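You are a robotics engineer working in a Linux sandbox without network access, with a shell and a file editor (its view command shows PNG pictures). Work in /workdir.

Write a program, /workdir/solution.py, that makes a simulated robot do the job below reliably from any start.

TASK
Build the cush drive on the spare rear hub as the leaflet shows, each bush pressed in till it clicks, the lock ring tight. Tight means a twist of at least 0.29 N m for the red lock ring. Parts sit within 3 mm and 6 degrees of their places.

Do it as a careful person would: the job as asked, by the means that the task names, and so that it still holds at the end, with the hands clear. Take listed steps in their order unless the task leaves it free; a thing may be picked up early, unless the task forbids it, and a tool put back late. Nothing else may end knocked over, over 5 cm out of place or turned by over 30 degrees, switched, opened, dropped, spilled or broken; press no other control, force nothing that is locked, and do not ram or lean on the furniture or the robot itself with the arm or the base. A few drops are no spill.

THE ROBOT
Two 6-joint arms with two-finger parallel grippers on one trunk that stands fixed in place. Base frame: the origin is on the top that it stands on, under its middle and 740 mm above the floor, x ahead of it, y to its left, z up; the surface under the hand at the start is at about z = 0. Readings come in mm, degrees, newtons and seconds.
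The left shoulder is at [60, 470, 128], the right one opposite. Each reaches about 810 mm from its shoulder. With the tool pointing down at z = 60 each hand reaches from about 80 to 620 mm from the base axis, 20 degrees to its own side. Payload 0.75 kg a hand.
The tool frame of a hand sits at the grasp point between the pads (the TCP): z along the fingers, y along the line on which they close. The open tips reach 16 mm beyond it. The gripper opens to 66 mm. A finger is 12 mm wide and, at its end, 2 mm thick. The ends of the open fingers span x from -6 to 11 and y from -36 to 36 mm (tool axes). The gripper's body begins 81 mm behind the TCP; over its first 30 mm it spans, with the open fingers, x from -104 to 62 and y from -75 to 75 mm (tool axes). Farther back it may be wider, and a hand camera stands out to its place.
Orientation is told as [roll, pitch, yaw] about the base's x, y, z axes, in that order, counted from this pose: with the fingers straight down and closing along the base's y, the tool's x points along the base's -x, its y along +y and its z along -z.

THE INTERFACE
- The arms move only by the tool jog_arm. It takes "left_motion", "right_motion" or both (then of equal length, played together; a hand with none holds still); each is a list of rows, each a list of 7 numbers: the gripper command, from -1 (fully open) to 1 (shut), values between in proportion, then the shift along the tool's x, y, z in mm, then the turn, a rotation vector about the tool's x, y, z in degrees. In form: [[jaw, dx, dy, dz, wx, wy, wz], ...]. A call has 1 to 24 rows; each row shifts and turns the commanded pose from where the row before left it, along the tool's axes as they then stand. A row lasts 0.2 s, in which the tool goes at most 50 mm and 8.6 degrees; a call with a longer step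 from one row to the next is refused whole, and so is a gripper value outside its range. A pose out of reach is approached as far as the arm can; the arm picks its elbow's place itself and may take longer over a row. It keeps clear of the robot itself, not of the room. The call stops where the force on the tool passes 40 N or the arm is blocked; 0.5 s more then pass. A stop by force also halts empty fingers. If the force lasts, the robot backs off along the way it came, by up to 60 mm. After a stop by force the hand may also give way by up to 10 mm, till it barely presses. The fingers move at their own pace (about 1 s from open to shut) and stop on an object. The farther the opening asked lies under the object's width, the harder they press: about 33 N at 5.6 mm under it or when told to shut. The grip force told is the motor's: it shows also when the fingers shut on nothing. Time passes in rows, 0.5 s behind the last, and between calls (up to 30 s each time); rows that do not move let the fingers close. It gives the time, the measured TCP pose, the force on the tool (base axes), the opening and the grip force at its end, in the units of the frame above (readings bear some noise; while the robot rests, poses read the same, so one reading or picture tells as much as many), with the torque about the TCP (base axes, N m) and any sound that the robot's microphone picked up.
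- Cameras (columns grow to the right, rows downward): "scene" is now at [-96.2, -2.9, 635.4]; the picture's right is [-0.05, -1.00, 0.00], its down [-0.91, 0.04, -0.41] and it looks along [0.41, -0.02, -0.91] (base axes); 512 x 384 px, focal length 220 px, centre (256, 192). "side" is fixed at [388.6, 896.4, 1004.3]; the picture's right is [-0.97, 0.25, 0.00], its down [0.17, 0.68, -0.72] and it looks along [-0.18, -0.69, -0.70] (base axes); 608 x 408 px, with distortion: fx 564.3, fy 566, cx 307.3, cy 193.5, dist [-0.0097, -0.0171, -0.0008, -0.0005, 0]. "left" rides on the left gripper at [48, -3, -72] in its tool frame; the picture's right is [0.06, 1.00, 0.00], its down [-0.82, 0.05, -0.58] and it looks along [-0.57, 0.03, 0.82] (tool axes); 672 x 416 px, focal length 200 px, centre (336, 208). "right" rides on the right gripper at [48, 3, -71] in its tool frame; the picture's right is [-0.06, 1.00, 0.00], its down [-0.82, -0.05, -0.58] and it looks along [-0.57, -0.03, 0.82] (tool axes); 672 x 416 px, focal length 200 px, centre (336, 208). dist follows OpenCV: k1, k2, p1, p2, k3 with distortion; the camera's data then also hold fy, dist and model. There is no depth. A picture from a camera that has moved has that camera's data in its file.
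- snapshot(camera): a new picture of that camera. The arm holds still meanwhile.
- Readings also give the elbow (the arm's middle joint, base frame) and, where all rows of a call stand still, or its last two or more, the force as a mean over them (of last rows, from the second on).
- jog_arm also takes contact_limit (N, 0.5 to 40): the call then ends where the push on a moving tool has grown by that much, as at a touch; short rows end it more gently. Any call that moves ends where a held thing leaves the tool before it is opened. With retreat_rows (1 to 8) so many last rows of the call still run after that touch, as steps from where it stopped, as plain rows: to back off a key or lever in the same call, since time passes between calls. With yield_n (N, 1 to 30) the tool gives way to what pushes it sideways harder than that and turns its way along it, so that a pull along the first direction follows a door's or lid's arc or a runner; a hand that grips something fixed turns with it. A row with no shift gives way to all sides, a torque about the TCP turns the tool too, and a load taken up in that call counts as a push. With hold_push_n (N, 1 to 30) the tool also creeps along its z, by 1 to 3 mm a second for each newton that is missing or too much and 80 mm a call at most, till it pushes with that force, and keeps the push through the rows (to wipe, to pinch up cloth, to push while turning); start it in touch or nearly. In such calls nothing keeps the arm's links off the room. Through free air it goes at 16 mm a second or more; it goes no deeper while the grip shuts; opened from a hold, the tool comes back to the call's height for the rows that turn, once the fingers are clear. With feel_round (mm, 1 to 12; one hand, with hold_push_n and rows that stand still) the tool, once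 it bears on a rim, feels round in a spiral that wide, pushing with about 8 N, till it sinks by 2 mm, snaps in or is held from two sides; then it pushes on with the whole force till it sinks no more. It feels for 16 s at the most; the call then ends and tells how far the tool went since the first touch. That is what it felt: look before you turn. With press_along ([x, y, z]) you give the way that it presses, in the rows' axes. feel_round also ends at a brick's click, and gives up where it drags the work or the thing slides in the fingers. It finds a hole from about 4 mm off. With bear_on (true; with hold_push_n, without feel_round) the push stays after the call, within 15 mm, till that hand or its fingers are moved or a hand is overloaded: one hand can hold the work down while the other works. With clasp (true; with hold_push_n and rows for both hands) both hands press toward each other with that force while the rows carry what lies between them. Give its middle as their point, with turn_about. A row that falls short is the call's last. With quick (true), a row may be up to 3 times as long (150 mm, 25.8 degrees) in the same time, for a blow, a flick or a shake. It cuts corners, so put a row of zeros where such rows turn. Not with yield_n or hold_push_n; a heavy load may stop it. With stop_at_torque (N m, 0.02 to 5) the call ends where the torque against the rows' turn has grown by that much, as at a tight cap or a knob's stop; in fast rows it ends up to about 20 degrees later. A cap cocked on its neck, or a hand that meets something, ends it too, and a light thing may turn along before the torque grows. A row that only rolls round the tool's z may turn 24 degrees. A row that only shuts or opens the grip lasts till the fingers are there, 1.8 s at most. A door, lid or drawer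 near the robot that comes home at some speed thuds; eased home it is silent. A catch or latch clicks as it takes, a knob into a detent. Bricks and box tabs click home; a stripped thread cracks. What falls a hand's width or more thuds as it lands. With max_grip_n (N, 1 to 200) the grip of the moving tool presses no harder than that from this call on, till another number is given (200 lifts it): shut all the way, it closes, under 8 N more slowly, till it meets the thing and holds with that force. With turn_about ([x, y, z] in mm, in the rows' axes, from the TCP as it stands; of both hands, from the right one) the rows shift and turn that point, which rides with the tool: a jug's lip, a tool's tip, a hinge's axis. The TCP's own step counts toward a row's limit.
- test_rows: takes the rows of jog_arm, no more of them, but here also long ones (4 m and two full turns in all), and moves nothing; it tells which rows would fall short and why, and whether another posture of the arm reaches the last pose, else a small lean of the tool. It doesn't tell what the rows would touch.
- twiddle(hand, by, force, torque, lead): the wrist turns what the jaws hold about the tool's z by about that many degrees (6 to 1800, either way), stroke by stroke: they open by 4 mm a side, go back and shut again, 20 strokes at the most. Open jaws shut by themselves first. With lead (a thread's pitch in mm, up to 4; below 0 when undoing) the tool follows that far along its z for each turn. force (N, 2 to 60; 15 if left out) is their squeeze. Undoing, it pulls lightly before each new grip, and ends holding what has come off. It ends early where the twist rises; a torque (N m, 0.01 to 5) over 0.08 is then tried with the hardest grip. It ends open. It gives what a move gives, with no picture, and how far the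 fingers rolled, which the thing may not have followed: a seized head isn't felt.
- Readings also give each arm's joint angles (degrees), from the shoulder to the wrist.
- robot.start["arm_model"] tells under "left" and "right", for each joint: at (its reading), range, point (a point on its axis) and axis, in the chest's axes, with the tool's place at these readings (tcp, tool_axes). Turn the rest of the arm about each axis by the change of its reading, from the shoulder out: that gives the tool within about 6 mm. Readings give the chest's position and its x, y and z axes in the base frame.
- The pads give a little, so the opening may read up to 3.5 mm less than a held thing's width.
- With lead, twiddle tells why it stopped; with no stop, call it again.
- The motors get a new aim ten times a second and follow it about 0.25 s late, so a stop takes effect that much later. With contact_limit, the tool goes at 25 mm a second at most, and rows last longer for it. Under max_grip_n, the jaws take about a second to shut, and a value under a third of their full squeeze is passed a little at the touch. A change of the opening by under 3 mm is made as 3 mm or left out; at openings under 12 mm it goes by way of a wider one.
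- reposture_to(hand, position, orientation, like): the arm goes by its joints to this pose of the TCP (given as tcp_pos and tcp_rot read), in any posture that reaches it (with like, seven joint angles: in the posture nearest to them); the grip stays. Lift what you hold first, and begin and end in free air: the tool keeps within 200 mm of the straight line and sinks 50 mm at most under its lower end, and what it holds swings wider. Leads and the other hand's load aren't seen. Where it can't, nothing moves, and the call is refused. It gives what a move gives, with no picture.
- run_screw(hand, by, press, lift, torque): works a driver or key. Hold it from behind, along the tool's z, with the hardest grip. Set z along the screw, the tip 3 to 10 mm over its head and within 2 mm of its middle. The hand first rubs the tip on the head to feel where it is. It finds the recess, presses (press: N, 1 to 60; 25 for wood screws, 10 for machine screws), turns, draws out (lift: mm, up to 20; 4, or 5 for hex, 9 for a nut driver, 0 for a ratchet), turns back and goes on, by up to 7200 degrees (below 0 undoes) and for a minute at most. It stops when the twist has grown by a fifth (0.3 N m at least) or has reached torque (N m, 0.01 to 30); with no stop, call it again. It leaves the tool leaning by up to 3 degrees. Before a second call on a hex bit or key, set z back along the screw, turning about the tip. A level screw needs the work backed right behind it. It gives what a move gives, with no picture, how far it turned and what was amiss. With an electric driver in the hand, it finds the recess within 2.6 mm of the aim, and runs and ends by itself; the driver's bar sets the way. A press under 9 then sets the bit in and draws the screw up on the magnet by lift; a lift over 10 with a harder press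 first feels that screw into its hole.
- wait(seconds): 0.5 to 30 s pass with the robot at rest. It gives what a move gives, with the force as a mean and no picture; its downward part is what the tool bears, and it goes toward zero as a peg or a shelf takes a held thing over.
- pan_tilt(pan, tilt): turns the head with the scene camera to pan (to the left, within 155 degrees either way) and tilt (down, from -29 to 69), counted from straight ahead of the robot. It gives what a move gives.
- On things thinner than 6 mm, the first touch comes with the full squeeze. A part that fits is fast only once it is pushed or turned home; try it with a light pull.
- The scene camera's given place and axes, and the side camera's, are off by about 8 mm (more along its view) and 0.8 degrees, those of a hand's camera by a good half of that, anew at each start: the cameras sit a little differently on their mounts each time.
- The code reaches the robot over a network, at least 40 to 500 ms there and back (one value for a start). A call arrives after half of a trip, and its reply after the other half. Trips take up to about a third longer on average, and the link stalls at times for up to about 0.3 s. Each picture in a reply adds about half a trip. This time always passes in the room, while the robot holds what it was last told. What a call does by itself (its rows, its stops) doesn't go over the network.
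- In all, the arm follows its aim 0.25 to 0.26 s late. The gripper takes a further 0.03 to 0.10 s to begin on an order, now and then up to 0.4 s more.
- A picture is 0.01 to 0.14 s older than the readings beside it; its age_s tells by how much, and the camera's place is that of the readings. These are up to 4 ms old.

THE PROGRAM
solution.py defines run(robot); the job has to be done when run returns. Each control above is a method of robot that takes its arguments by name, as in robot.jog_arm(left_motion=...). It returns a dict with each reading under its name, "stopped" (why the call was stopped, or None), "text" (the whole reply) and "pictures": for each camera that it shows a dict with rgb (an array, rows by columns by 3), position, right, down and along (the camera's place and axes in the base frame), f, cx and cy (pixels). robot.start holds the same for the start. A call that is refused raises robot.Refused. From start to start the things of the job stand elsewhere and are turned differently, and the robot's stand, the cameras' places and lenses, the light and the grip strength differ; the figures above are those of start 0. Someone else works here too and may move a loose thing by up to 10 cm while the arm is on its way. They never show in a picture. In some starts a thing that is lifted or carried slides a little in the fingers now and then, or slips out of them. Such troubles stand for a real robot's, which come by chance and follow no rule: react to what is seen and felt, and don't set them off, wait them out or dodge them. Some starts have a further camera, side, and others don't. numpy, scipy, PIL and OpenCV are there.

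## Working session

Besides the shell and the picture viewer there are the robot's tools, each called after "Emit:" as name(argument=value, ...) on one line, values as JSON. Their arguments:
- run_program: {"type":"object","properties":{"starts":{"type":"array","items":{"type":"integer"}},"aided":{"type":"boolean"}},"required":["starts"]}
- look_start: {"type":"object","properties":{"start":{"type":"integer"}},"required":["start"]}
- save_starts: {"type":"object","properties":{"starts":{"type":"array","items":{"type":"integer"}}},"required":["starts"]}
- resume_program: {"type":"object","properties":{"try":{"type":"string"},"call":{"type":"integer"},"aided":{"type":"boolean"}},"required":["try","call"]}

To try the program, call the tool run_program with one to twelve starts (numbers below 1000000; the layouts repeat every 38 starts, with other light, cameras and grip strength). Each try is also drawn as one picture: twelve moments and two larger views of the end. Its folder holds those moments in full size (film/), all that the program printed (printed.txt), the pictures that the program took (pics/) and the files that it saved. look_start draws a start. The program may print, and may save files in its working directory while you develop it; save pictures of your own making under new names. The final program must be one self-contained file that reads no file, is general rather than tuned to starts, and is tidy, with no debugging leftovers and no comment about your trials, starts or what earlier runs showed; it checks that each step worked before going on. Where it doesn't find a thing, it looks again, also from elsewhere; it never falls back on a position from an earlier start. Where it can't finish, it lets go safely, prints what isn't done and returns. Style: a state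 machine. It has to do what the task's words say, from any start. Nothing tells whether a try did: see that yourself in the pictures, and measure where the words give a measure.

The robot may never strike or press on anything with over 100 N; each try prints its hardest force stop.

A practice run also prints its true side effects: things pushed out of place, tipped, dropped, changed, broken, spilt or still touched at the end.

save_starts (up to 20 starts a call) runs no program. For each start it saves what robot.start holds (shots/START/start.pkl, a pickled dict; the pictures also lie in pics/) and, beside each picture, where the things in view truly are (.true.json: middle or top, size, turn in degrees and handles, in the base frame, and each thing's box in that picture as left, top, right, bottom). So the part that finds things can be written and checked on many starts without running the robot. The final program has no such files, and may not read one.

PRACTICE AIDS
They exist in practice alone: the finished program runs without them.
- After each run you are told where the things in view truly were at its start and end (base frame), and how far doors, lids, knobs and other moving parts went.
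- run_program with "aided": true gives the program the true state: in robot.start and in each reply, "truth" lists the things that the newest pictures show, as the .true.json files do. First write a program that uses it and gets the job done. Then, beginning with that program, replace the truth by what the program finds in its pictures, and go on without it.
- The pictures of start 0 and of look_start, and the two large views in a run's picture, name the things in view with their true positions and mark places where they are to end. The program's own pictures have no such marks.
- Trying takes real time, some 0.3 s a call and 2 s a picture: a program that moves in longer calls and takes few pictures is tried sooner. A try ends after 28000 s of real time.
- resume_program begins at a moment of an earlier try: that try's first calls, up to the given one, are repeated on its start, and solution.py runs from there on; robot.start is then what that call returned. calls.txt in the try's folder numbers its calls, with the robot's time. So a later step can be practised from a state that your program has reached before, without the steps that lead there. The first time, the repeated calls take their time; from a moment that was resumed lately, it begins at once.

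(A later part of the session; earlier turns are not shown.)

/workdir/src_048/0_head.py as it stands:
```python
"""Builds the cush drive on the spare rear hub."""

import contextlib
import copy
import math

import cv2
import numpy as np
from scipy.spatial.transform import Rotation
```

```bash
cd /workdir; ls; cat build.sh; wc -l src/*; cat dev/t37.py
```

```text
build.sh
dev
ev
gz
lg
lst.py
mont.py
pics
rm.py
runs
shots
solution.py
src
src_048
src_old
start0
#!/bin/bash
# build.sh [dev|drop|final]: dev/sol.py always; solution.py in the given form
cd /workdir
python3 - "$1" <<'P'
import glob,sys,re
parts=[open(f).read().strip('\n') for f in sorted(glob.glob('src/*.py'))]
s='\n\n\n'.join(parts)+'\n'
open('dev/sol.py','w').write(s)
mode=sys.argv[1]
if mode=='final':
    open('solution.py','w').write(''.join(l for l in s.splitlines(True) if not l.rstrip().endswith('#DBG')))
elif mode:
    w=open('dev/wrap.py').read().replace('import sol\n','').replace('from rec import *\n','').replace("; sys.path.insert(0,'/workdir/dev')",'').replace('sol.LOG=log',"globals()['LOG']=log").replace('sol.','')
    x=open('dev/%s.py'%mode).read() if mode!='dev' else ''
    open('solution.py','w').write(s+open('dev/rec.py').read()+w+'def run(robot): go(robot)\n'+x)
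P
   20 src/0_head.py
  162 src/a_geom.py
  283 src/b_vision.py
  258 src/b_x_parts.py
  267 src/c_arm.py
  204 src/d_room.py
   96 src/e_survey.py
  619 src/f_job.py
 1909 total
from st import start
from ds import *
exec(open('/workdir/dev/t36.py').read().split('for k in STARTS')[0])
class RB: Refused=Exception
for k in range(28):
    s,T=start(k);P=parts_of(T);v=View(s['pictures']['scene']);hub,_=spot_hub(v);room=Room(hub,spot_leaflet(v,hub),[]);L=[];Survey(v,room).update(L)
    d=diff(L,P)
    r=RB();r.start=s;j=Job(r);j.hub=hub;j.leaflet=room.leaflet;j.loose=P;j.use=lambda a:setattr(j,'arm',a);out=[]
    import sol
    sol.LOG=lambda *a:out.append('%s%s:%s'%(a[3],a[4][5:],a[5] and a[5][0][0]+str(a[5][1]))) if a[0]=='plan' else None
    t=time.time()
    while len(j.built)<10:
        j.choose();c,F=best_placing(j.arm,j.room(),j.part.kind,j.grip,j.seats);j.part.frame=F
        if not j.aside: j.loose.remove(j.part);j.built.append(j.part)
    print(k,*(d if d[1] or d[2] else ''),*out,'%.0fs'%(time.time()-t))
```

```bash
cd /workdir; cat src/0_head.py src/a_geom.py src/c_arm.py
```

```text
"""Builds the cush drive on the spare rear hub.

The parts go on in the leaflet's order: five bushes, spacer, flange, sprocket, lock ring, collar.
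Lengths are in mm, angles in degrees, and poses are 4 x 4 matrices. The states of `Job`:

    at first       find_hub, calibrate
    for each part  choose, locate, grasp, lift, carry, and then
      a bush       enter_pocket, press_in, inspect, press_home
      the others   lower, inspect, and for the lock ring tighten
    in trouble     search, examine, make_room, withdraw, take_back, set_down, recover, back_off
    at last        finish or give_up
"""

import contextlib
import copy
import math

import cv2
import numpy as np
from scipy.spatial.transform import Rotation
# ---------------------------------------------------------------- geometry

DOWN = np.diag([-1.0, 1.0, -1.0])
UP = np.array([0.0, 0.0, 1.0])


def rot(vector):
    """Rotation matrix of a rotation vector in degrees."""
    return cv2.Rodrigues(np.radians(np.asarray(vector, float)))[0]


def rotvec(matrix):
    return Rotation.from_matrix(matrix[:3, :3]).as_rotvec(degrees=True)


def rot_y(angle):
    c, s = math.cos(math.radians(angle)), math.sin(math.radians(angle))
    return np.array([[c, 0, s], [0, 1, 0], [-s, 0, c]])


def rot_z(angle):
    c, s = math.cos(math.radians(angle)), math.sin(math.radians(angle))
    return np.array([[c, -s, 0], [s, c, 0], [0, 0, 1]])


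def pose(position=(0, 0, 0), rotation=None):
    out = np.eye(4)
    out[:3, 3] = position
    if rotation is not None:
        out[:3, :3] = rotation
    return out


def spin(angle):
    return pose(rotation=rot_z(angle))


def small_pose(change):
    """Pose of a shift (first three numbers) and a rotation vector (last three)."""
    return pose(change[:3], rot(change[3:]))


def inverse(frame):
    return pose(-frame[:3, :3].T @ frame[:3, 3], frame[:3, :3].T)


def apply(frame, points):
    return np.asarray(points, float) @ frame[:3, :3].T + frame[:3, 3]


def shifted(frame, shift):
    return pose(frame[:3, 3] + shift, frame[:3, :3])


def raised(frame, height):
    return shifted(frame, UP * height)


def at_height(frame, height):
    return raised(frame, height - frame[2, 3])


def heading(vector):
    return math.degrees(math.atan2(vector[1], vector[0]))


def toward(angle):
    return np.array([math.cos(math.radians(angle)), math.sin(math.radians(angle)), 0.0])


def wrap(angle, period=360.0):
    return (angle + period / 2) % period - period / 2


def flat_distance(a, b):
    return math.hypot(a[0] - b[0], a[1] - b[1])


def lean(frame):
    """Angle between a frame's z axis and the vertical."""
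    return math.degrees(math.acos(np.clip(frame[2, 2], -1, 1)))


def upright(frame):
    return pose(frame[:3, 3], rot_z(heading(frame[:, 0])))


def angle_between(first, second):
    return float(np.linalg.norm(rotvec(inverse(first) @ second)))


def alike(first, second, distance, angle):
    return np.linalg.norm(first[:3, 3] - second[:3, 3]) < distance and angle_between(first, second) < angle


def hand_pose(position, yaw, tilt=0.0):
    """Fingers down, the camera facing `yaw`, the fingers swung that way by `tilt`."""
    return pose(position, rot_z(yaw) @ rot_y(-tilt) @ DOWN)


# ---------------------------------------------------------------- arm kinematics

SIGN = {"left": -1, "right": 1}
UPPER_ARM = np.array([59.55, 0.0, 300.0])
FOREARM = 300.0
WRIST_TO_TCP = 199.8
WRIST_REACH = 593.0
JOINT_LOW = np.array([-170, -95, 35, -80, 20, -168])
JOINT_HIGH = np.array([170, 66, 172, 80, 120, 168])


def shoulder(side):
    return np.array([60.0, -470.0 * SIGN[side], 128.0])


def forward(side, q):
    sign = SIGN[side]
    turn = rot_z(sign * q[0]) @ rot_y(q[1])
    place = shoulder(side) + turn @ UPPER_ARM
    turn = turn @ rot_y(q[2])
    place = place + turn[:, 2] * FOREARM
    turn = turn @ rot_z(sign * q[3]) @ rot_y(q[4]) @ rot_z(sign * q[5])
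    return pose(place + turn[:, 2] * WRIST_TO_TCP, turn)


def joints(side, tool):
    """Elbow-up joint angles of a tool pose; the arm stays stretched for poses beyond it."""
    sign = SIGN[side]
    wrist = tool[:3, 3] - tool[:3, 2] * WRIST_TO_TCP - shoulder(side)
    upper = math.hypot(UPPER_ARM[0], UPPER_ARM[2])
    crank = math.atan2(UPPER_ARM[0], UPPER_ARM[2])
    bend = math.acos(max(-1.0, min(1.0, (wrist @ wrist - upper ** 2 - FOREARM ** 2) / (2 * upper * FOREARM))))
    lift = (math.atan2(math.hypot(wrist[0], wrist[1]), wrist[2]) - crank
            - math.atan2(FOREARM * math.sin(bend), upper + FOREARM * math.cos(bend)))
    swing, lift, elbow = heading(wrist), math.degrees(lift), math.degrees(bend + crank)
    rest = (rot_z(swing) @ rot_y(lift + elbow)).T @ tool[:3, :3]
    roll = math.degrees(math.atan2(rest[1, 2], rest[0, 2]))
    pitch = math.degrees(math.acos(max(-1.0, min(1.0, rest[2, 2]))))
    twist = math.degrees(math.atan2(rest[2, 1], -rest[2, 0]))
    return np.array([sign * swing, lift, elbow, sign * roll, pitch, sign * twist])


def within_reach(side, tool):
    """The pose, leaning outward about its TCP as far as the arm needs to get there."""
    axis = np.cross(toward(heading(tool[:3, 3] - shoulder(side))), UP)
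    for angle in np.arange(0, 50, 0.5):
        turn = rot(axis * angle) @ tool[:3, :3]
        if np.linalg.norm(tool[:3, 3] - turn[:, 2] * WRIST_TO_TCP - shoulder(side)) < WRIST_REACH:
            break
    return pose(tool[:3, 3], turn)


def read_pose(reply, side):
    turn = Rotation.from_euler("xyz", reply[side + "_tcp_rot"], degrees=True).as_matrix()
    return pose(reply[side + "_tcp_pos"], turn @ DOWN)


def joint_lag(q):
    """How far the motors' aim leads each joint while its angle falls (first) and rises (second)."""
    stretch = 306 * math.sin(math.radians(q[1] + 11.2)) + FOREARM * math.sin(math.radians(q[1] + q[2]))
    return (np.array([-0.17, -max(0.4, 0.005 * stretch - 0.43), -0.6, -0.18, -0.2, -0.2]),
            np.array([0.17, 0.6, 0.2, 0.18, 0.3, 0.2]))
# ---------------------------------------------------------------- the robot

OPEN_WIDTH = 66.0
SHUT = 1.0
FINGER_SHAPE = np.array([(-2.5, -0.5, 17), (10, -0.5, 17), (10, 3.7, 15), (16.5, 17.5, -17), (21, 150, -15),
                         (-30, 150, -62), (-31, 7, -62)])
LEAST_TURN = np.array([0.05, 0.15, 0.08, 0.1, 0.1, 0.2])


def jaw_for(width):
    return float(np.clip(1 - 2 * width / OPEN_WIDTH, -1, 1))


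class Link:
    """Passes calls to the robot, keeps the newest readings and counts the clicks that no pop has undone."""

    def __init__(self, robot):
        self.robot, self.reply, self.clicks = robot, robot.start, 0

    def listen(self, reply):
        heard = " ".join(line for line in reply["text"].splitlines() if "heard" in line)
        self.clicks += heard.count("snap") + heard.count("click") - heard.count("pop")
        return reply

    def call(self, control, **arguments):
        self.reply = self.listen(getattr(self.robot, control)(**arguments))
        return self.reply

    def picture(self, camera):
        """A picture is older than its camera's pose, so the robot first comes to rest."""
        self.call("wait", seconds=0.5)
        return self.listen(self.robot.snapshot(camera=camera))["pictures"][camera]


class Arm:
    """One arm, moved in true poses: its calibration and its joints' friction are allowed for."""

    # Corrections: base shift (3) and tilt (2), joint offsets (6), camera shift (3) and turn (3).
    SPREAD = np.array([3, 3, 2, 0.3, 0.3, 1.5, 0.4, 0.5, 3, 2.5, 4, 4, 4, 4, 0.4, 0.4, 0.4])

    def __init__(self, link, side):
        self.link, self.side = link, side
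        self.errors = np.zeros(len(self.SPREAD))
        self.jaw = -1.0
        self.aim = self.q
        self.barred = []
        self.mount = inverse(read_pose(link.reply, side)) @ View.told_frame(link.reply["pictures"][side])

    @property
    def q(self):
        return joints(self.side, read_pose(self.link.reply, self.side))

    @property
    def width(self):
        return self.link.reply[self.side + "_gripper_width"]

    @property
    def force(self):
        return np.array(self.link.reply[self.side + "_ft_force"])

    @property
    def twist(self):
        return self.link.reply[self.side + "_torque"][2]

    @property
    def tool(self):
        return self.true_tool(self.q, self.errors)

    def base_error(self, errors):
        pivot = pose(shoulder(self.side))
        return pivot @ small_pose([*errors[:5], 0]) @ inverse(pivot)

    def true_tool(self, q, errors):
        return self.base_error(errors) @ forward(self.side, q + errors[5:11])

    def true_camera(self, told, errors):
        q = joints(self.side, told @ inverse(self.mount))
        return self.true_tool(q, errors) @ self.camera_in_tool(errors)

    def camera_in_tool(self, errors):
        return pose(errors[11:14]) @ self.mount @ pose(rotation=rot(errors[14:]))

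    def q_for(self, tool):
        return joints(self.side, inverse(self.base_error(self.errors)) @ tool) - self.errors[5:11]

    def q_near(self, tool):
        return self.q_for(within_reach(self.side, tool))

    def reaches(self, tool):
        q = self.q_for(tool)
        return np.all(q > JOINT_LOW) and np.all(q < JOINT_HIGH) and not self.is_barred(tool)

    def is_barred(self, tool):
        """Whether the arm has already fallen short of such a pose."""
        return any(alike(tool, barred, 25, 25) for barred in self.barred)

    def look(self):
        picture = self.link.picture(self.side)
        told = View.told_frame(picture)
        view = View(picture, self.true_camera(told, self.errors))
        view.told, view.tool = told, view.frame @ inverse(self.camera_in_tool(self.errors))
        for side in (-1, 1):
            view.hide(apply(view.tool, (FINGER_SHAPE + [0, self.width / 2, 0]) * [1, side, 1]))
        return view

    # -- moving

    def between(self, start, end, step):
        """Joint angles along a path that swings round the shoulder and keeps the wrist in range."""
        def polar(q):
            tool = forward(self.side, q)
            arm = tool[:3, 3] - shoulder(self.side)
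            swing = heading(arm)
            local = rot_z(-swing) @ tool[:3, :3] @ DOWN
            axis = np.cross(UP, local[:, 2])
            tip = axis * math.degrees(math.acos(min(1, local[2, 2]))) / max(np.linalg.norm(axis), 1e-9)
            twist = heading((rot(-tip) @ local)[:, 0])
            return np.array([swing, math.hypot(arm[0], arm[1]), arm[2], tip[0], tip[1], twist])

        def unfold(values):
            swing, radius, height, tip_x, tip_y, twist = values
            return pose(shoulder(self.side) + radius * toward(swing) + UP * height,
                        rot_z(swing) @ rot([tip_x, tip_y, 0]) @ rot_z(twist) @ DOWN)

        first, last = polar(start), polar(end)
        change = last - first
        length = math.hypot(math.radians(change[0]) * max(first[1], last[1]), *change[1:3])
        turn = math.hypot(change[0] + change[5], *change[3:5])
        count = max(1, math.ceil(length / step), math.ceil(turn / 7.5))
        tools = [unfold(first + change * (k + 1) / count) for k in range(count)]
        return [joints(self.side, within_reach(self.side, tool)) for tool in tools]

    def rows_to(self, start, end):
        """Rows that take the motors' aim from one set of joint angles to another."""
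        before, after = forward(self.side, start), forward(self.side, end)
        change = inverse(before) @ after
        turn = rotvec(change)
        if np.linalg.norm(change[:3, 3]) > 49 or np.linalg.norm(turn) > 8.5:
            return self.rows_to(start, (start + end) / 2) + self.rows_to((start + end) / 2, end)
        return [[self.jaw, *map(float, change[:3, 3]), *map(float, turn)]]

    def follow(self, route, touching=False, **options):
        """Moves through joint angles, with each aim led by the joint's lag."""
        rows, aim, held, going = [], self.aim, self.q, np.zeros(6)
        for index, q in enumerate(route):
            way = np.sign(q - held)
            worth = ((np.array(route[index:]) - held) * way).max(axis=0) > LEAST_TURN
            moving = worth | (way == going)
            going, held = np.where(moving, way, going), np.where(moving, q, held)
            falling, rising = joint_lag(q)
            following = np.where(moving, q + np.where(going > 0, rising, falling), aim)
            rows += self.rows_to(aim, following)
            aim = following
        before = self.q
        reply = self.send(rows, **options)
        self.aim = self.q if reply["stopped"] else aim
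        if not touching and not reply["stopped"]:
            self.learn_aim(np.where(np.abs(self.q - before) > 0.15, going, 0))
        return reply

    def nudge(self, shift=(0, 0, 0), turn=0.0, about=None, rest=1):
        """Shifts the motors' aim and turns it about an upright line, wherever the tool is held back."""
        aimed = self.true_tool(self.aim, self.errors)
        pivot = pose(aimed[:3, 3] if about is None else about)
        aim = self.q_for(shifted(pivot @ spin(turn) @ inverse(pivot) @ aimed, shift))
        reply = self.send(self.rows_to(self.aim, aim) + self.still(rest))
        self.aim = self.q if reply["stopped"] else aim
        return reply

    def roll(self, angle, step, rest=0, **options):
        """Turns the hand about the tool's z axis, by `step` degrees a row at most."""
        count = math.ceil(abs(angle) / step)
        reply = self.send([[self.jaw, 0, 0, 0, 0, 0, float(angle) / count]] * count + self.still(rest), **options)
        self.aim = self.q if reply["stopped"] else self.aim + [0, 0, 0, 0, 0, SIGN[self.side] * angle]
        return reply

    def feel_down(self, push, width):
        """Feels round for a hole under the held part and pushes it in; then takes the push off."""
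        down = [float(value) for value in -self.tool[2, :3]]
        self.send(self.still(3), hold_push_n=push, feel_round=width, press_along=down)
        self.aim = self.q
        for _ in range(4):
            if self.force[2] < 9:
                break
            self.nudge(UP * (self.force[2] - 4) / 1.3)
        self.aim = self.q

    def bearing_down(self, push):
        """Yields nudges that build up a downward push and then sway under it, which frees a cocked part."""
        for _ in range(14):
            if self.force[2] > push:
                break
            yield -UP * min(4, 1.5 + (push - self.force[2]) / 2)
        yield from 6 * np.diff([(0, 0, 0), (1, 0, 0), (-1, 0, 0), (0, 1, 0), (0, -1, 0), (0, 0, 0)], axis=0)

    def relax(self):
        """Takes the push off by bringing the motors' aim back to where the joints stand."""
        q = self.q
        aim = np.clip(self.aim, *[q + 0.5 * lag for lag in joint_lag(q)])
        self.send(self.rows_to(self.aim, aim) + self.still(1))
        self.aim = aim

    def learn_aim(self, going, gain=0.6):
        """Corrects the belief about the motors' aim from where the joints came to rest."""
        q = self.q
        falling, rising = joint_lag(q)
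        aim = np.clip(self.aim, q + falling - 0.15, q + rising + 0.15)
        self.aim = np.where(going != 0, aim + gain * (q + np.where(going > 0, rising, falling) - aim), aim)

    def send(self, rows, **options):
        for first in range(0, len(rows), 24):
            reply = self.link.call("jog_arm", **{self.side + "_motion": rows[first:first + 24]}, **options)
            if reply["stopped"]:
                break
        return reply

    def still(self, count):
        return [[self.jaw, 0, 0, 0, 0, 0, 0]] * count

    def move(self, *tools, step=35.0, **options):
        for tool in tools:
            reply = self.follow(self.between(self.q, self.q_near(tool), step), **options)
            if reply["stopped"]:
                break
        return reply

    def set_jaw(self, jaw, **options):
        self.jaw = jaw
        return self.send(self.still(2), **options)


class Calibration:
    """Finds both arms' errors and the hub's pose from the hands' views of the hub."""

    def __init__(self, arms, hub):
        self.arms, self.hub, self.sightings = arms, hub, []

    def add(self, arm, view, fit):
        noise = np.linalg.inv(fit.information + 1e-6 * np.eye(6)) + np.diag([0.15] * 3 + [0.08] * 3) ** 2
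        weight = np.linalg.cholesky(np.linalg.inv(noise)).T
        self.sightings.append((arm, view.told, inverse(view.frame) @ fit.frame, weight))
        self.solve()

    def unpack(self, values):
        size = len(Arm.SPREAD)
        hub = pose([values[0], values[1], HUB_TOP], rot_z(values[2]))
        return hub, {side: values[3 + k * size:3 + (k + 1) * size] for k, side in enumerate(self.arms)}

    def misfit(self, values):
        hub, errors = self.unpack(values)
        terms = [errors[side] / Arm.SPREAD for side in self.arms]
        for arm, told, seen, weight in self.sightings:
            gap = inverse(arm.true_camera(told, errors[arm.side]) @ seen) @ hub
            terms.append(weight @ np.concatenate([gap[:3, 3], np.degrees(cv2.Rodrigues(gap[:3, :3])[0].ravel())]))
        return np.concatenate(terms)

    def solve(self):
        placing = [*self.hub[:2, 3], heading(self.hub[:, 0])]
        values = np.concatenate([placing] + [arm.errors for arm in self.arms.values()])
        for _ in range(2):
            misfit = self.misfit(values)
            slopes = np.stack([(self.misfit(values + 1e-3 * unit) - misfit) / 1e-3 for unit in np.eye(len(values))], 1)
            values = values - np.linalg.lstsq(slopes, misfit, rcond=None)[0]
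        self.hub, errors = self.unpack(values)
        for side, arm in self.arms.items():
            arm.errors = errors[side]
        self.worst = float(np.abs(self.misfit(values)).max())
```

```bash
cd /workdir; sed -n 1,330p src/f_job.py
```

```text
# ---------------------------------------------------------------- the job

ORDER = [BUSH] * 5 + [SPACER, FLANGE, SPROCKET, RING, COLLAR]
SPROCKET_REST = Kind("sprocket rest", 55.0, SPROCKET.foot, GREY)
GOOD_SHARE = 0.55
FAIR_SHARE = 0.39
LEAST_MATCHES = 24
MOST_VISITS = 30
TIGHT_TWIST = 0.5
THREAD_TURN = 800.0
RING_HOME = SPROCKET.seat + SPROCKET.height
LOG = lambda *words: None  #DBG


class Dropped(Exception):
    """The part has left the fingers."""


class Bumped(Exception):
    """A move through free air was stopped."""


class Stuck(Exception):
    """The job cannot go on."""


class Job:
    """The state machine: each state is a method that returns the next one."""

    def __init__(self, robot):
        self.link, self.refused = Link(robot), robot.Refused
        self.arms = {side: Arm(self.link, side) for side in SIGN}
        self.hub = self.leaflet = self.first_view = None
        self.head_error = np.eye(4)
        self.loose, self.built, self.fixtures, self.mistaken = [], [], [], []
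        self.presses, self.unheard = {}, 0
        self.tight, self.turned = False, 0.0
        self.arm = self.part = self.grip = self.hold = self.seat = None
        self.seats, self.aside = [], False
        self.visits = {}

    def run(self):
        state = self.find_hub
        while state:
            try:
                key = state.__name__, len(self.built)
                self.visits[key] = self.visits.get(key, 0) + 1
                LOG("==", *key, "t=%.0f" % self.link.reply["clock"])  #DBG
                if self.visits[key] > MOST_VISITS:
                    raise Stuck("the step '%s' keeps failing" % state.__name__)
                state = state()
            except Dropped:
                state = self.recover
            except Bumped:
                state = self.back_off
            except (Stuck, self.refused) as trouble:
                return self.give_up(trouble)

    # -- what the states share

    def visit(self, state):
        return self.visits.get((state.__name__, len(self.built)), 0)

    def room(self, *extra):
        parts = [part for part in self.loose + self.built + self.fixtures if part is not self.part]
        return Room(self.hub, self.leaflet, parts + list(extra))

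    def free_seats(self, kind):
        seat = at_height(self.hub, kind.seat)
        if kind is not BUSH:
            return [seat]
        pockets = [seat @ spin(turn) @ pose([PITCH_RADIUS, 0, 0]) for turn in range(0, 360, 72)]
        return [pocket for pocket in pockets if not any(part.covers(pocket[:3, 3]) for part in self.built)]

    def free_spots(self, kind):
        """Places on the bench with much room round them."""
        room, body = self.room(), load_points(kind, np.eye(4))
        spots = [pose(place) for place in room.places(40.0)
                 if 130 < place[0] < 400 and flat_distance(place, self.hub[:3, 3]) > 170]
        spots.sort(key=lambda spot: -room.clearance(raised(spot, 1), body))
        halves = [[spot for spot in spots if spot[1, 3] * sign > 0] for sign in (-1, 1)]
        return [spot for half in halves for spot in half[:2]]

    def survey(self, view, certain=None):
        Survey(view, Room(self.hub, self.leaflet, self.built + self.fixtures)).update(self.loose, certain)
        self.loose = [part for part in self.loose if part is certain or not self.is_mistaken(part)]
        LOG("map", *["%s(%.0f,%.0f)" % (p.kind.name.split()[-1][:3], *p.place[:2]) for p in self.loose])  #DBG

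    def is_mistaken(self, part):
        return any(other.kind is part.kind and flat_distance(other.place, part.place) < 18 for other in self.mistaken)

    def surplus(self, kind):
        """How many more parts of a kind are believed to lie about than are still needed."""
        return sum(part.kind is kind for part in self.loose) - ORDER[len(self.built):].count(kind)

    def scene(self):
        view = View(self.link.picture("scene"))
        view.frame = view.frame @ self.head_error
        return view

    def look_at(self, part):
        """The working hand's view, without what the axle and a pocket would hide of a part."""
        view = self.arm.look()
        if flat_distance(part.place, self.hub[:3, 3]) < HUB_RADIUS:
            view.floor = HUB_TOP - 3
            foot = min(part.place[2] + part.kind.height, AXLE_TOP)
            view.hide_solid(np.concatenate(rims(self.hub[:3, 3], AXLE_RADIUS + 1, (foot, AXLE_TOP))))
        return view

    def views_round(self, part):
        """Yields views of a part from three sides."""
        arm, room, body = self.nearest_arm(part.place), self.room(part), hand_points(OPEN_WIDTH)
        self.use(arm)
        arm.jaw = -1.0
        for turn in np.roll((0, 110, -110), self.visit(self.examine) - 1):
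            tool = hand_pose(part.middle, heading(part.place - shoulder(arm.side)) + turn)
            tools = [within_reach(arm.side, raised(tool, part.kind.radius + height)) for height in range(45, 200, 15)]
            self.go(next((tool for tool in tools if room.clearance(tool, body) > 15), tools[-1]))
            yield self.look_at(part)

    def is_home(self, view):
        kind, home = self.part.kind, self.seat
        if kind is BUSH:
            kind, home = BUSH_END, at_height(home, HUB_TOP)
        fit = fit_part(view, kind, home, [1, 1, 3, 1, 1, 2], (4, 3, 2))
        gap = fit.frame[:3, 3] - home[:3, 3]
        LOG("sits", self.part.kind.name, gap, "lean %.1f" % lean(fit.frame), "share %.2f" % fit.share, fit.count)  #DBG
        return fit.share > FAIR_SHARE and math.hypot(*gap[:2]) < 4 and abs(gap[2]) < 5 and lean(fit.frame) < 6

    def clicks_due(self):
        return sum(part.kind is BUSH for part in self.built) - self.link.clicks - self.unheard

    def nearest_arm(self, place):
        return min(self.arms.values(), key=lambda arm: flat_distance(shoulder(arm.side), place))

    def holding(self):
        return self.hold is not None and self.arm.width > 0.6 * self.part.kind.span(self.grip)

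    def held_height(self):
        return (self.arm.tool @ self.hold)[2, 3]

    def move(self, *tools, touching=False, **options):
        reply = self.arm.move(*tools, touching=touching, **options)
        LOG("mv", "z%.1f" % (self.held_height() if self.hold is not None else self.arm.tool[2, 3]), self.arm.tool[:3, 3] - tools[-1][:3, 3], self.arm.force, "w%.1f" % self.arm.width)  #DBG
        if self.hold is not None and not self.holding():
            raise Dropped
        if reply["stopped"] and not touching:
            raise Bumped

    def go(self, goal):
        """Takes the hand, and what it holds, over everything to a pose."""
        body = hand_points(max(self.arm.width, OPEN_WIDTH * (1 - self.arm.jaw) / 2))
        if self.hold is not None:
            body = np.concatenate([body, load_points(self.part.kind, self.hold)])
        room = self.room(self.part) if self.part in self.loose + self.built else self.room()
        self.move(*plan_way(self.arm, room, goal, body))

    def settle(self, goal):
        """Comes down to a pose, once more if friction leaves the hand beside it."""
        for attempt in range(3):
            self.move(*[raised(goal, height) for height in ((18, 7, 0) if attempt else (7, 0))])
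            if flat_distance(self.arm.tool[:3, 3], goal[:3, 3]) < 1.2:
                break

    def park(self, arm):
        self.arm, arm.jaw = arm, -1.0
        place = hand_pose([280, -420 * SIGN[arm.side], 250], 0)
        if self.leaflet is None:
            self.move(place)
        elif np.linalg.norm(arm.tool[:3, 3] - place[:3, 3]) > 40:
            self.go(place)

    def use(self, arm):
        """Clears the bench for one arm, or for the head's view."""
        for other in sorted(self.arms.values(), key=lambda other: other is not self.arm):
            if other is not arm:
                self.park(other)
        self.arm = arm

    def let_go(self, opening):
        """Opens the fingers and lifts them clear of the part."""
        self.hold = None
        self.arm.relax()
        self.arm.set_jaw(jaw_for(opening), max_grip_n=200)
        self.move(raised(self.arm.tool, 30))

    # -- getting to know the bench

    def find_hub(self):
        """Looks for the hub with the head, the arms out of the way."""
        self.use(None)
        for pan, tilt in ((0, 64), (15, 58), (-15, 58), (0, 48)):
            self.link.call("pan_tilt", pan=pan, tilt=tilt)
            self.first_view = self.scene()
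            self.hub, match = spot_hub(self.first_view)
            if match > HUB_MATCH:
                self.leaflet = spot_leaflet(self.first_view, self.hub)
                return self.calibrate
        raise Stuck("the hub is not to be seen")

    def calibrate(self):
        """Learns each arm's errors from its views of the hub, and maps the parts in those views."""
        calibration, views = Calibration(self.arms, self.hub), []
        for arm in self.arms.values():
            self.use(arm)
            outward, found = heading(self.hub[:3, 3] - shoulder(arm.side)), 0
            for turn, back, height, tilt in ((0, 20, 200, 0), (-70, 0, 195, 0), (-140, 0, 200, 0), (0, 150, 130, 20),
                                             (70, 0, 195, 0), (140, 0, 200, 0), (35, 20, 215, 0), (-35, 20, 215, 0)):
                if found == 6:
                    break
                place = at_height(calibration.hub, height)[:3, 3] - back * toward(outward + turn)
                tool = hand_pose(place, outward + turn, tilt)
                tools = [shifted(tool, -nearer * toward(outward)) for nearer in range(0, 200, 5)]
                tool = next(filter(arm.reaches, tools), tools[-1])
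                self.move(at_height(arm.tool, max(arm.tool[2, 3], 195)), at_height(tool, max(height, 195)), tool)
                view = arm.look()
                views.append((arm, view))
                fit = fit_hub(view, calibration.hub, 15 if found else 36)
                if fit.share > 0.5:
                    calibration.add(arm, view, fit)
                    found += 1
            LOG("cal", arm.side, found, calibration.worst, arm.errors)  #DBG
            if found < 4 or calibration.worst > 6 + 2 * self.visit(self.calibrate):
                arm.errors = np.zeros(len(Arm.SPREAD))
                return self.find_hub
        self.hub = calibration.hub
        LOG(("cal", {side: arm.errors for side, arm in self.arms.items()}, self.hub))  #DBG
        self.head_error = pose(rotation=aim_at_hub(self.first_view, self.hub))
        self.first_view.frame = self.first_view.frame @ self.head_error
        self.leaflet = spot_leaflet(self.first_view, self.hub)
        self.survey(self.first_view)
        for arm, view in views:
            view.frame = arm.true_camera(view.told, arm.errors)
            self.survey(view)
        return self.choose

    def tour(self):
        """Yields views of the whole bench: the head's, then each hand's from several places."""
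        self.use(None)
        yield self.scene()
        for x, y in ((0, 30), (130, 110), (-130, 110), (0, 250), (170, 280), (-230, 250)):
            for side, sign in SIGN.items():
                self.use(self.arms[side])
                place = apply(at_height(self.hub, 190), (x, -sign * y, 0))
                self.go(within_reach(side, hand_pose(place, heading(place - shoulder(side)))))
                yield self.arm.look()

    def search(self):
        """Looks for the next part where it might stand and, failing that, where it might have fallen."""
        kind, hunches, self.part = ORDER[len(self.built)], [], None
        for view in self.tour():
            self.survey(view)
            if self.surplus(kind) >= 0:
                return self.choose
            hunches += Survey(view, self.room()).hunches(kind, self.loose + self.built)
        hunches = [(score, part) for score, part in hunches if not self.is_mistaken(part)
                   and not any(other.kind is kind and other.covers(part.place) for other in self.loose + self.built)]
        LOG("hunches", *["%.2f(%.0f,%.0f,%.0f)" % (s, *p.place) for s, p in sorted(hunches, key=lambda h: -h[0])[:6]])  #DBG
        if not hunches:
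            if not self.mistaken:
                raise Stuck("a part is not to be found")
            self.mistaken = []
            return self.search
        self.part = max(hunches, key=lambda hunch: hunch[0])[1]
        self.loose.append(self.part)
        return self.examine

    # -- taking a part

    def choose(self):
        """Picks the next part; what the sprocket would put out of reach is moved away before it goes on."""
        if len(self.built) == len(ORDER):
            return self.finish
        kind = ORDER[len(self.built)]
        if self.surplus(kind) < 0:
            return self.search
        self.part = next(filter(self.soon_out_of_reach, self.loose), None) if kind is SPROCKET else None
        if self.part:
            return self.plan(aside=True)
        parts = [part for part in self.loose if part.kind is kind]
        self.part = max(parts, key=lambda part: abs(part.place[1])) if kind is BUSH else parts[-1]
        return self.plan(aside=False)

    def soon_out_of_reach(self, part):
        """Whether a part, if it lies a little off its known place, is hard to take once the sprocket is on."""
        def cost(parts, shift):
            room = Room(self.hub, self.leaflet, [other for other in parts + self.built if other is not part])
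            moved = Part(part.kind, shifted(part.frame, shift))
            return plan_grasp(self.arms.values(), room, moved, self.free_seats(part.kind))[0]

        if part.kind not in (RING, COLLAR) or flat_distance(part.place, self.hub[:3, 3]) > 200:
            return False
        later = [other for other in self.loose if other.kind is not SPROCKET]
        later.append(Part(SPROCKET, self.free_seats(SPROCKET)[0]))
        bearable = max(30, cost(self.loose, 0) + 5)
        return any(cost(later, shift) > bearable for shift in grid(12, 12))

    def plan(self, aside):
        """Plans to take the part to its seat or, where that cannot be done at once, to a freer spot."""
        aside = aside or (lean(self.part.frame) > 1 and self.part.kind is not SPROCKET)
        self.aside, self.seats = aside, (self.free_spots if aside else self.free_seats)(self.part.kind)
        plans = [(*plan_grasp(self.arms.values(), self.room(), Part(self.part.kind, frame), self.seats), frame)
                 for frame in self.part.kind.same_frames(self.part.frame)]
        arm, self.grip, self.part.frame = min(plans, key=lambda plan: plan[0])[1:]
        LOG("plan", self.part.kind.name, self.part.place, "aside" * aside, "cost %.1f" % min(p[0] for p in plans), arm and (arm.side, round(180 - lean(self.grip))))  #DBG
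        if arm is None:
            return self.make_room if aside else self.plan(aside=True)
        self.use(arm)
        return self.locate

    def make_room(self):
        """Looks closer at a part that cannot be gripped; if that does not help, moves its nearest neighbour."""
        if self.visit(self.make_room) % 2:
            return self.examine
        gaps = {part: flat_distance(part.place, self.part.place) - part.kind.radius
                for part in self.loose if part is not self.part and part.kind is not SPROCKET}
        if min(gaps.values(), default=math.inf) > 70 or self.visit(self.make_room) > 6:
            raise Stuck("the %s cannot be gripped where it lies" % self.part.kind.name)
        self.part = min(gaps, key=gaps.get)
        return self.plan(aside=True)

    def locate(self):
        """Looks at the part from close by; it may have been moved since it was last seen."""
        arm, part, kind = self.arm, self.part, self.part.kind
        arm.jaw = -1.0
        if kind is SPROCKET:
            outward = heading(part.place - shoulder(arm.side))
            self.go(hand_pose([*(part.place + 15 * toward(outward))[:2], 120], outward))
        else:
            self.go(raised(part.frame @ self.grip, 60 if kind is FLANGE else 62 + kind.depth - kind.height))
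```

```bash
cd /workdir; sed -n 331,620p src/f_job.py
```

```text
        view = self.look_at(part)
        fit = find_near(view, kind, part.frame, 20)
        LOG("found", fit.frame[:3, 3], fit.frame[:3, 3] - part.place, "share %.2f" % fit.share, fit.count)  #DBG
        if fit.share > FAIR_SHARE:
            part.frame = fit.frame
            self.survey(view, certain=part)
            return self.grasp
        before = max(self.surplus(kind), 0)
        self.survey(view)
        if part in self.loose and self.surplus(kind) > before:
            self.loose.remove(part)
        return self.examine if part in self.loose else self.choose

    def examine(self):
        """Looks from several sides at a part that does not lie as expected."""
        part = self.part
        for view in self.views_round(part):
            fit = find_tumbled(view, part.kind, part.frame)
            LOG("tumbled", fit.frame[:3, 3], "lean %.0f" % lean(fit.frame), "share %.2f" % fit.share, fit.count)  #DBG
            if fit.share > GOOD_SHARE and fit.count >= LEAST_MATCHES:
                part.frame = fit.frame
                self.survey(view, certain=part)
                return self.plan(aside=False)
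        self.loose.remove(part)
        self.mistaken.append(part)
        return self.choose

    def grasp(self):
        """Sees that the part is still there and sets the open fingers round it."""
        arm, part, kind = self.arm, self.part, self.part.kind
        self.grip = plan_grasp([arm], self.room(), part, self.seats)[2]
        if self.grip is None:
            return self.choose
        arm.jaw = jaw_for(kind.opening)
        if kind.period or angle_between(arm.tool, part.frame @ self.grip) > 20:
            self.go(raised(part.frame @ self.grip, kind.depth + 28))
        self.settle(raised(part.frame @ self.grip, kind.depth + 10))
        fit = find_near(self.look_at(part), kind, part.frame, 2)
        LOG("again", fit.frame[:3, 3] - part.place, "share %.2f" % fit.share, fit.count)  #DBG
        if fit.share < FAIR_SHARE:
            return self.locate
        part.frame, tool = fit.frame, fit.frame @ self.grip
        self.move(raised(tool, 5), tool)
        if not alike(arm.tool, tool, 11, 8):
            arm.barred.append(tool)
            self.let_go(kind.opening)
            return self.choose
        return self.lift

    def lift(self):
        """Shuts the fingers and lifts the part, if they hold it as planned."""
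        arm, part, kind = self.arm, self.part, self.part.kind
        arm.relax()
        arm.set_jaw(SHUT, max_grip_n=kind.force)
        LOG("grip w", arm.width, arm.tool[:3, 3] - (part.frame @ self.grip)[:3, 3], arm.force)  #DBG
        depth_will_do = -4 < arm.tool[2, 3] - (part.frame @ self.grip)[2, 3] < 2.8 or self.visit(self.lift) > 2
        if not (depth_will_do and -10 < arm.width - kind.span(self.grip) < 3):
            self.let_go(kind.opening)
            return self.locate
        self.hold = inverse(arm.tool) @ part.frame
        if kind is not SPROCKET:
            self.hold[1, 3] -= apply(self.hold, UP * kind.height / 2)[1]
        elif not self.fixtures:
            self.fixtures.append(Part(SPROCKET_REST, at_height(part.frame, 0)))
        self.loose.remove(part)
        self.move(raised(arm.tool, 25))
        self.check_hold(trust=True)
        return self.carry

    def check_hold(self, trust):
        """Sees how the part lies in the fingers; small changes count only where the picture is to be trusted."""
        view, kind = self.arm.look(), self.part.kind
        fit = fit_held(view, kind, self.hold, kind.held_spread, kind.squash)
        free = find_held(view, kind, self.hold)
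        for name, f in (("held", fit), ("free", free)):  #DBG
            LOG(name, f.frame[:3, 3] - self.hold[:3, 3], rotvec(f.frame[:3, :3] @ self.hold[:3, :3].T), "share %.2f" % f.share, f.count)  #DBG
        if free.count > 1.2 * fit.count + 3 and not alike(free.frame, fit.frame, 2, 4):
            self.hold = free.frame
            LOG("SLID")  #DBG
        elif trust or not alike(fit.frame, self.hold, 1, 2.5):
            self.hold = fit.frame

    # -- putting it on

    def carry(self):
        """Takes the part over its seat and sees whether it has slid on the way."""
        kind = self.part.kind
        cost, self.seat = best_placing(self.arm, self.room(), kind, inverse(self.hold), self.seats)
        LOG("seat", self.seat[:3, 3], "cost %.1f" % cost)  #DBG
        if cost == math.inf:
            if not (self.aside or kind is SPROCKET or alike(inverse(self.hold), self.grip, 4, 8)):
                return self.take_back
            self.seat = best_placing(self.arm, self.room(), kind, self.grip, self.seats)[1]
        if self.aside:
            return self.set_down
        self.go(self.tool_at(kind.hover + (0 if kind is BUSH else 20)))
        self.check_hold(trust=kind is SPROCKET)
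        return self.enter_pocket if kind is BUSH else self.lower

    def tool_at(self, height):
        """The tool's pose that holds the part's underside at a height over its seat."""
        return at_height(self.seat, height) @ inverse(self.hold)

    def take_back(self):
        """Takes a part that will not go on back to the bench, to grip it anew."""
        self.check_hold(trust=False)
        self.aside, self.seats = True, self.free_spots(self.part.kind)
        return self.carry

    def set_down(self):
        kind, height = self.part.kind, self.seat[2, 3]
        self.go(self.tool_at(height + 20))
        self.move(self.tool_at(height + 8), self.tool_at(height - 3), touching=True, step=12)
        self.part.frame = at_rest(kind, self.seat) if lean(self.seat) > FALLEN else upright(at_height(self.seat, 0))
        self.loose.append(self.part)
        self.let_go(kind.opening)
        return self.choose

    def enter_pocket(self):
        """Dips the bush's edge into the pocket at a lean, lays it against the rim and sets it upright."""
        grip = inverse(self.hold)
        way = toward(heading((self.seat @ grip)[:, 0]))

        def steer(angle, depth, back):
            self.move(leant(self.seat, grip, angle, depth, back), touching=depth > 0, step=5 if depth > 0 else 35)
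            short = leant(self.seat, grip, angle)[:3, 3] - self.arm.tool[:3, 3]
            return short[2], short @ way

        angle = next((angle for angle in (ENTRY_LEAN, 8, 4) if self.arm.reaches(leant(self.seat, grip, angle))), 0)
        for _ in range(4):
            for aim in (-14, -5, 4.5):
                depth, back = steer(angle, aim, angle / 6)
            LOG("dip", angle, self.arm.tool[:3, 3] - leant(self.seat, grip, angle)[:3, 3], self.arm.force, self.arm.width)  #DBG
            if depth > (1.8 if back > 0.8 else 3.5):
                break
        for share, aim, back in ((0.92, 4.2, -2), (0.5, 5.2, -1.8), (0.17, 8.2, -0.8), (0, 11, -0.4)):
            depth = steer(share * angle, aim, back)[0]
        return self.press_in if depth > 7 or self.visit(self.enter_pocket) % 3 != 1 else self.withdraw

    def press_in(self):
        """Pushes the held bush down, and lets go once it has clicked or is nearly home."""
        self.arm.feel_down(10, 3)
        LOG("felt", (self.arm.tool @ self.hold)[:3, 3] - self.seat[:3, 3], self.arm.force, self.arm.width, self.clicks_due() < 0)  #DBG
        if self.clicks_due() >= 0 and self.held_height() > BUSH.seat + 3.7:
            return self.withdraw
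        self.presses[self.part] = self.arm, fingertips_on(self.seat, self.arm.tool)
        self.let_go(BUSH.release)
        return self.inspect

    def withdraw(self):
        """Draws back a bush that sticks, to enter it again or to grip it anew."""
        before = self.hold
        self.move(raised(self.arm.tool, 12), self.tool_at(BUSH.hover + 5))
        self.check_hold(trust=True)
        return self.carry if self.visit(self.withdraw) % 3 and alike(before, self.hold, 4, 9) else self.take_back

    def press_home(self):
        """Presses on the bushes with the fingertips, the newest first, till each has clicked and stayed home."""
        bushes = [part for part in self.built[::-1] if part.kind is BUSH]
        turns, done = 2 * bushes[:1] + 2 * bushes + 2 * bushes[:1], self.visit(self.press_home) - 1
        if done >= len(turns):
            self.unheard += self.clicks_due()
        if self.clicks_due() <= 0:
            return self.choose
        arm, tool = self.presses[turns[done]]
        push = min(29 + 2 * turns[:done].count(turns[done]), 36)
        self.use(arm)
        arm.jaw = jaw_for(BUSH.release)
        self.go(raised(tool, 14))
        arm.set_jaw(jaw_for(19))
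        self.move(raised(tool, 6), tool, touching=True)
        for shift in arm.bearing_down(push):
            reply = arm.nudge(shift)
            LOG("thumb", arm.tool[:3, 3] - tool[:3, 3], arm.force)  #DBG
            if reply["stopped"] or self.clicks_due() <= 0:
                break
        self.let_go(BUSH.release)
        return self.press_home

    def lower(self):
        """Lowers a part over the axle, feeling for the way wherever it is held up."""
        arm, kind = self.arm, self.part.kind
        self.seat = self.seat @ spin((0, 2, -2)[(self.visit(self.lower) - 1) % 3])
        self.settle(self.tool_at(kind.hover))
        for catch in kind.catches:
            for height in (catch + 16, catch + 6):
                if height < self.held_height() - 4:
                    self.move(self.tool_at(height), touching=True, step=12)
            for height in (catch - 6, catch - 11):
                if self.held_height() > catch - 3:
                    self.move(self.tool_at(height), touching=True, step=6)
            if self.held_height() > catch - 3:
                arm.feel_down(8, 4)
                LOG("felt", (self.arm.tool @ self.hold)[:3, 3] - self.seat[:3, 3], self.arm.force, self.arm.width)  #DBG
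            if self.held_height() > catch - 3:
                self.move(self.tool_at(kind.hover))
                return self.take_back if self.visit(self.lower) % 3 == 0 and kind is not SPROCKET else self.carry
        for height in (kind.seat + 8, kind.seat - 2, kind.seat - 7):
            if self.held_height() > max(height + 3, kind.seat + 0.8):
                self.move(self.tool_at(height), touching=True, step=12)
        self.let_go(kind.release)
        return self.inspect

    def inspect(self):
        """Sees whether the part sits in its place, from other sides too if need be."""
        part, kind = self.part, self.part.kind
        self.arm.jaw, part.frame = -1.0, self.seat
        self.loose.append(part)
        self.move(raised(self.arm.tool, 30 if kind.period else 10))
        if not (self.is_home(self.look_at(part)) or any(map(self.is_home, self.views_round(part)))):
            return self.examine
        self.loose.remove(part)
        self.built.append(part)
        return {BUSH: self.press_home, SPACER: self.press_home, RING: self.tighten}.get(kind, self.choose)

    def tighten(self):
        """Runs the lock ring down with a light grip, then turns it tight with a hard one."""
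        arm = self.nearest_arm(self.hub[:3, 3])
        self.use(arm)
        tool = hand_pose([*self.hub[:2, 3], 127], heading(self.hub[:3, 3] - shoulder(arm.side)) + 140)
        arm.jaw = -1.0
        self.go(raised(tool, 40))
        self.move(raised(tool, 14))
        self.settle(tool)
        for _ in range(8):
            arm.set_jaw(SHUT, max_grip_n=10)
            start = arm.q[5]
            stopped = arm.roll(276, 12, stop_at_torque=0.2)["stopped"]
            turned = abs(arm.q[5] - start)
            self.turned += turned
            LOG("stroke", "%.0f" % turned, arm.tool[:3, 3] - tool[:3, 3], arm.force, arm.twist, arm.width)  #DBG
            arm.set_jaw(-1.0)
            arm.roll(-max(turned, 1), 23)
            if stopped:
                break
        arm.set_jaw(SHUT, max_grip_n=200)
        for _ in range(24):
            arm.roll(1.5, 1.5, rest=2)
            LOG("twist", "%.1f" % arm.q[5], arm.tool[:3, 3] - tool[:3, 3], arm.force, arm.twist, arm.width)  #DBG
            if arm.twist > TIGHT_TWIST:
                self.tight = abs(arm.width - RING.width) < 5
                break
        arm.set_jaw(-1.0)
        arm.aim = arm.q
        self.move(raised(arm.tool, 35))
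        home = at_height(self.hub, RING_HOME)
        fit = fit_part(self.look_at(self.part), RING, home, [1, 1, 3, 1, 1, 0], (4, 3, 2))
        LOG("ring", fit.frame[:3, 3] - self.hub[:3, 3] * [1, 1, 0], "share %.2f" % fit.share)  #DBG
        if self.tight and self.turned < THREAD_TURN and not alike(fit.frame, home, 3, 4):
            self.tight = False
            raise Stuck("the lock ring binds before it is down")
        return self.choose if self.tight else self.tighten

    # -- troubles, and the end

    def recover(self):
        """Goes to look for a part that has left the fingers."""
        self.let_go(OPEN_WIDTH)
        return self.search

    def back_off(self):
        """Lifts the hand off what has stopped it."""
        self.arm.move(raised(self.arm.tool, 25))
        return self.carry if self.holding() else self.recover

    def finish(self):
        self.use(None)
        unclicked = ORDER.count(BUSH) - self.link.clicks
        if unclicked > 0:
            print("Not done: %d of the bushes did not click home." % unclicked)
        else:
            print("The cush drive is built.")

    def give_up(self, trouble):
        """Sets down what is held, takes the hands away and tells what is left to do."""
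        left = [kind.name for kind in ORDER[len(self.built):]] + ([] if self.tight else ["tightening the lock ring"])
        print("Stopped: %s. Not done: %s." % (trouble, ", ".join(left)))
        with contextlib.suppress(Dropped, Bumped, self.refused):
            if self.holding():
                self.aside, self.seats = True, self.free_spots(self.part.kind)
                self.carry()
                self.set_down()
        with contextlib.suppress(Bumped, self.refused):
            self.hold = None
            self.use(None)


def run(robot):
    Job(robot).run()
```

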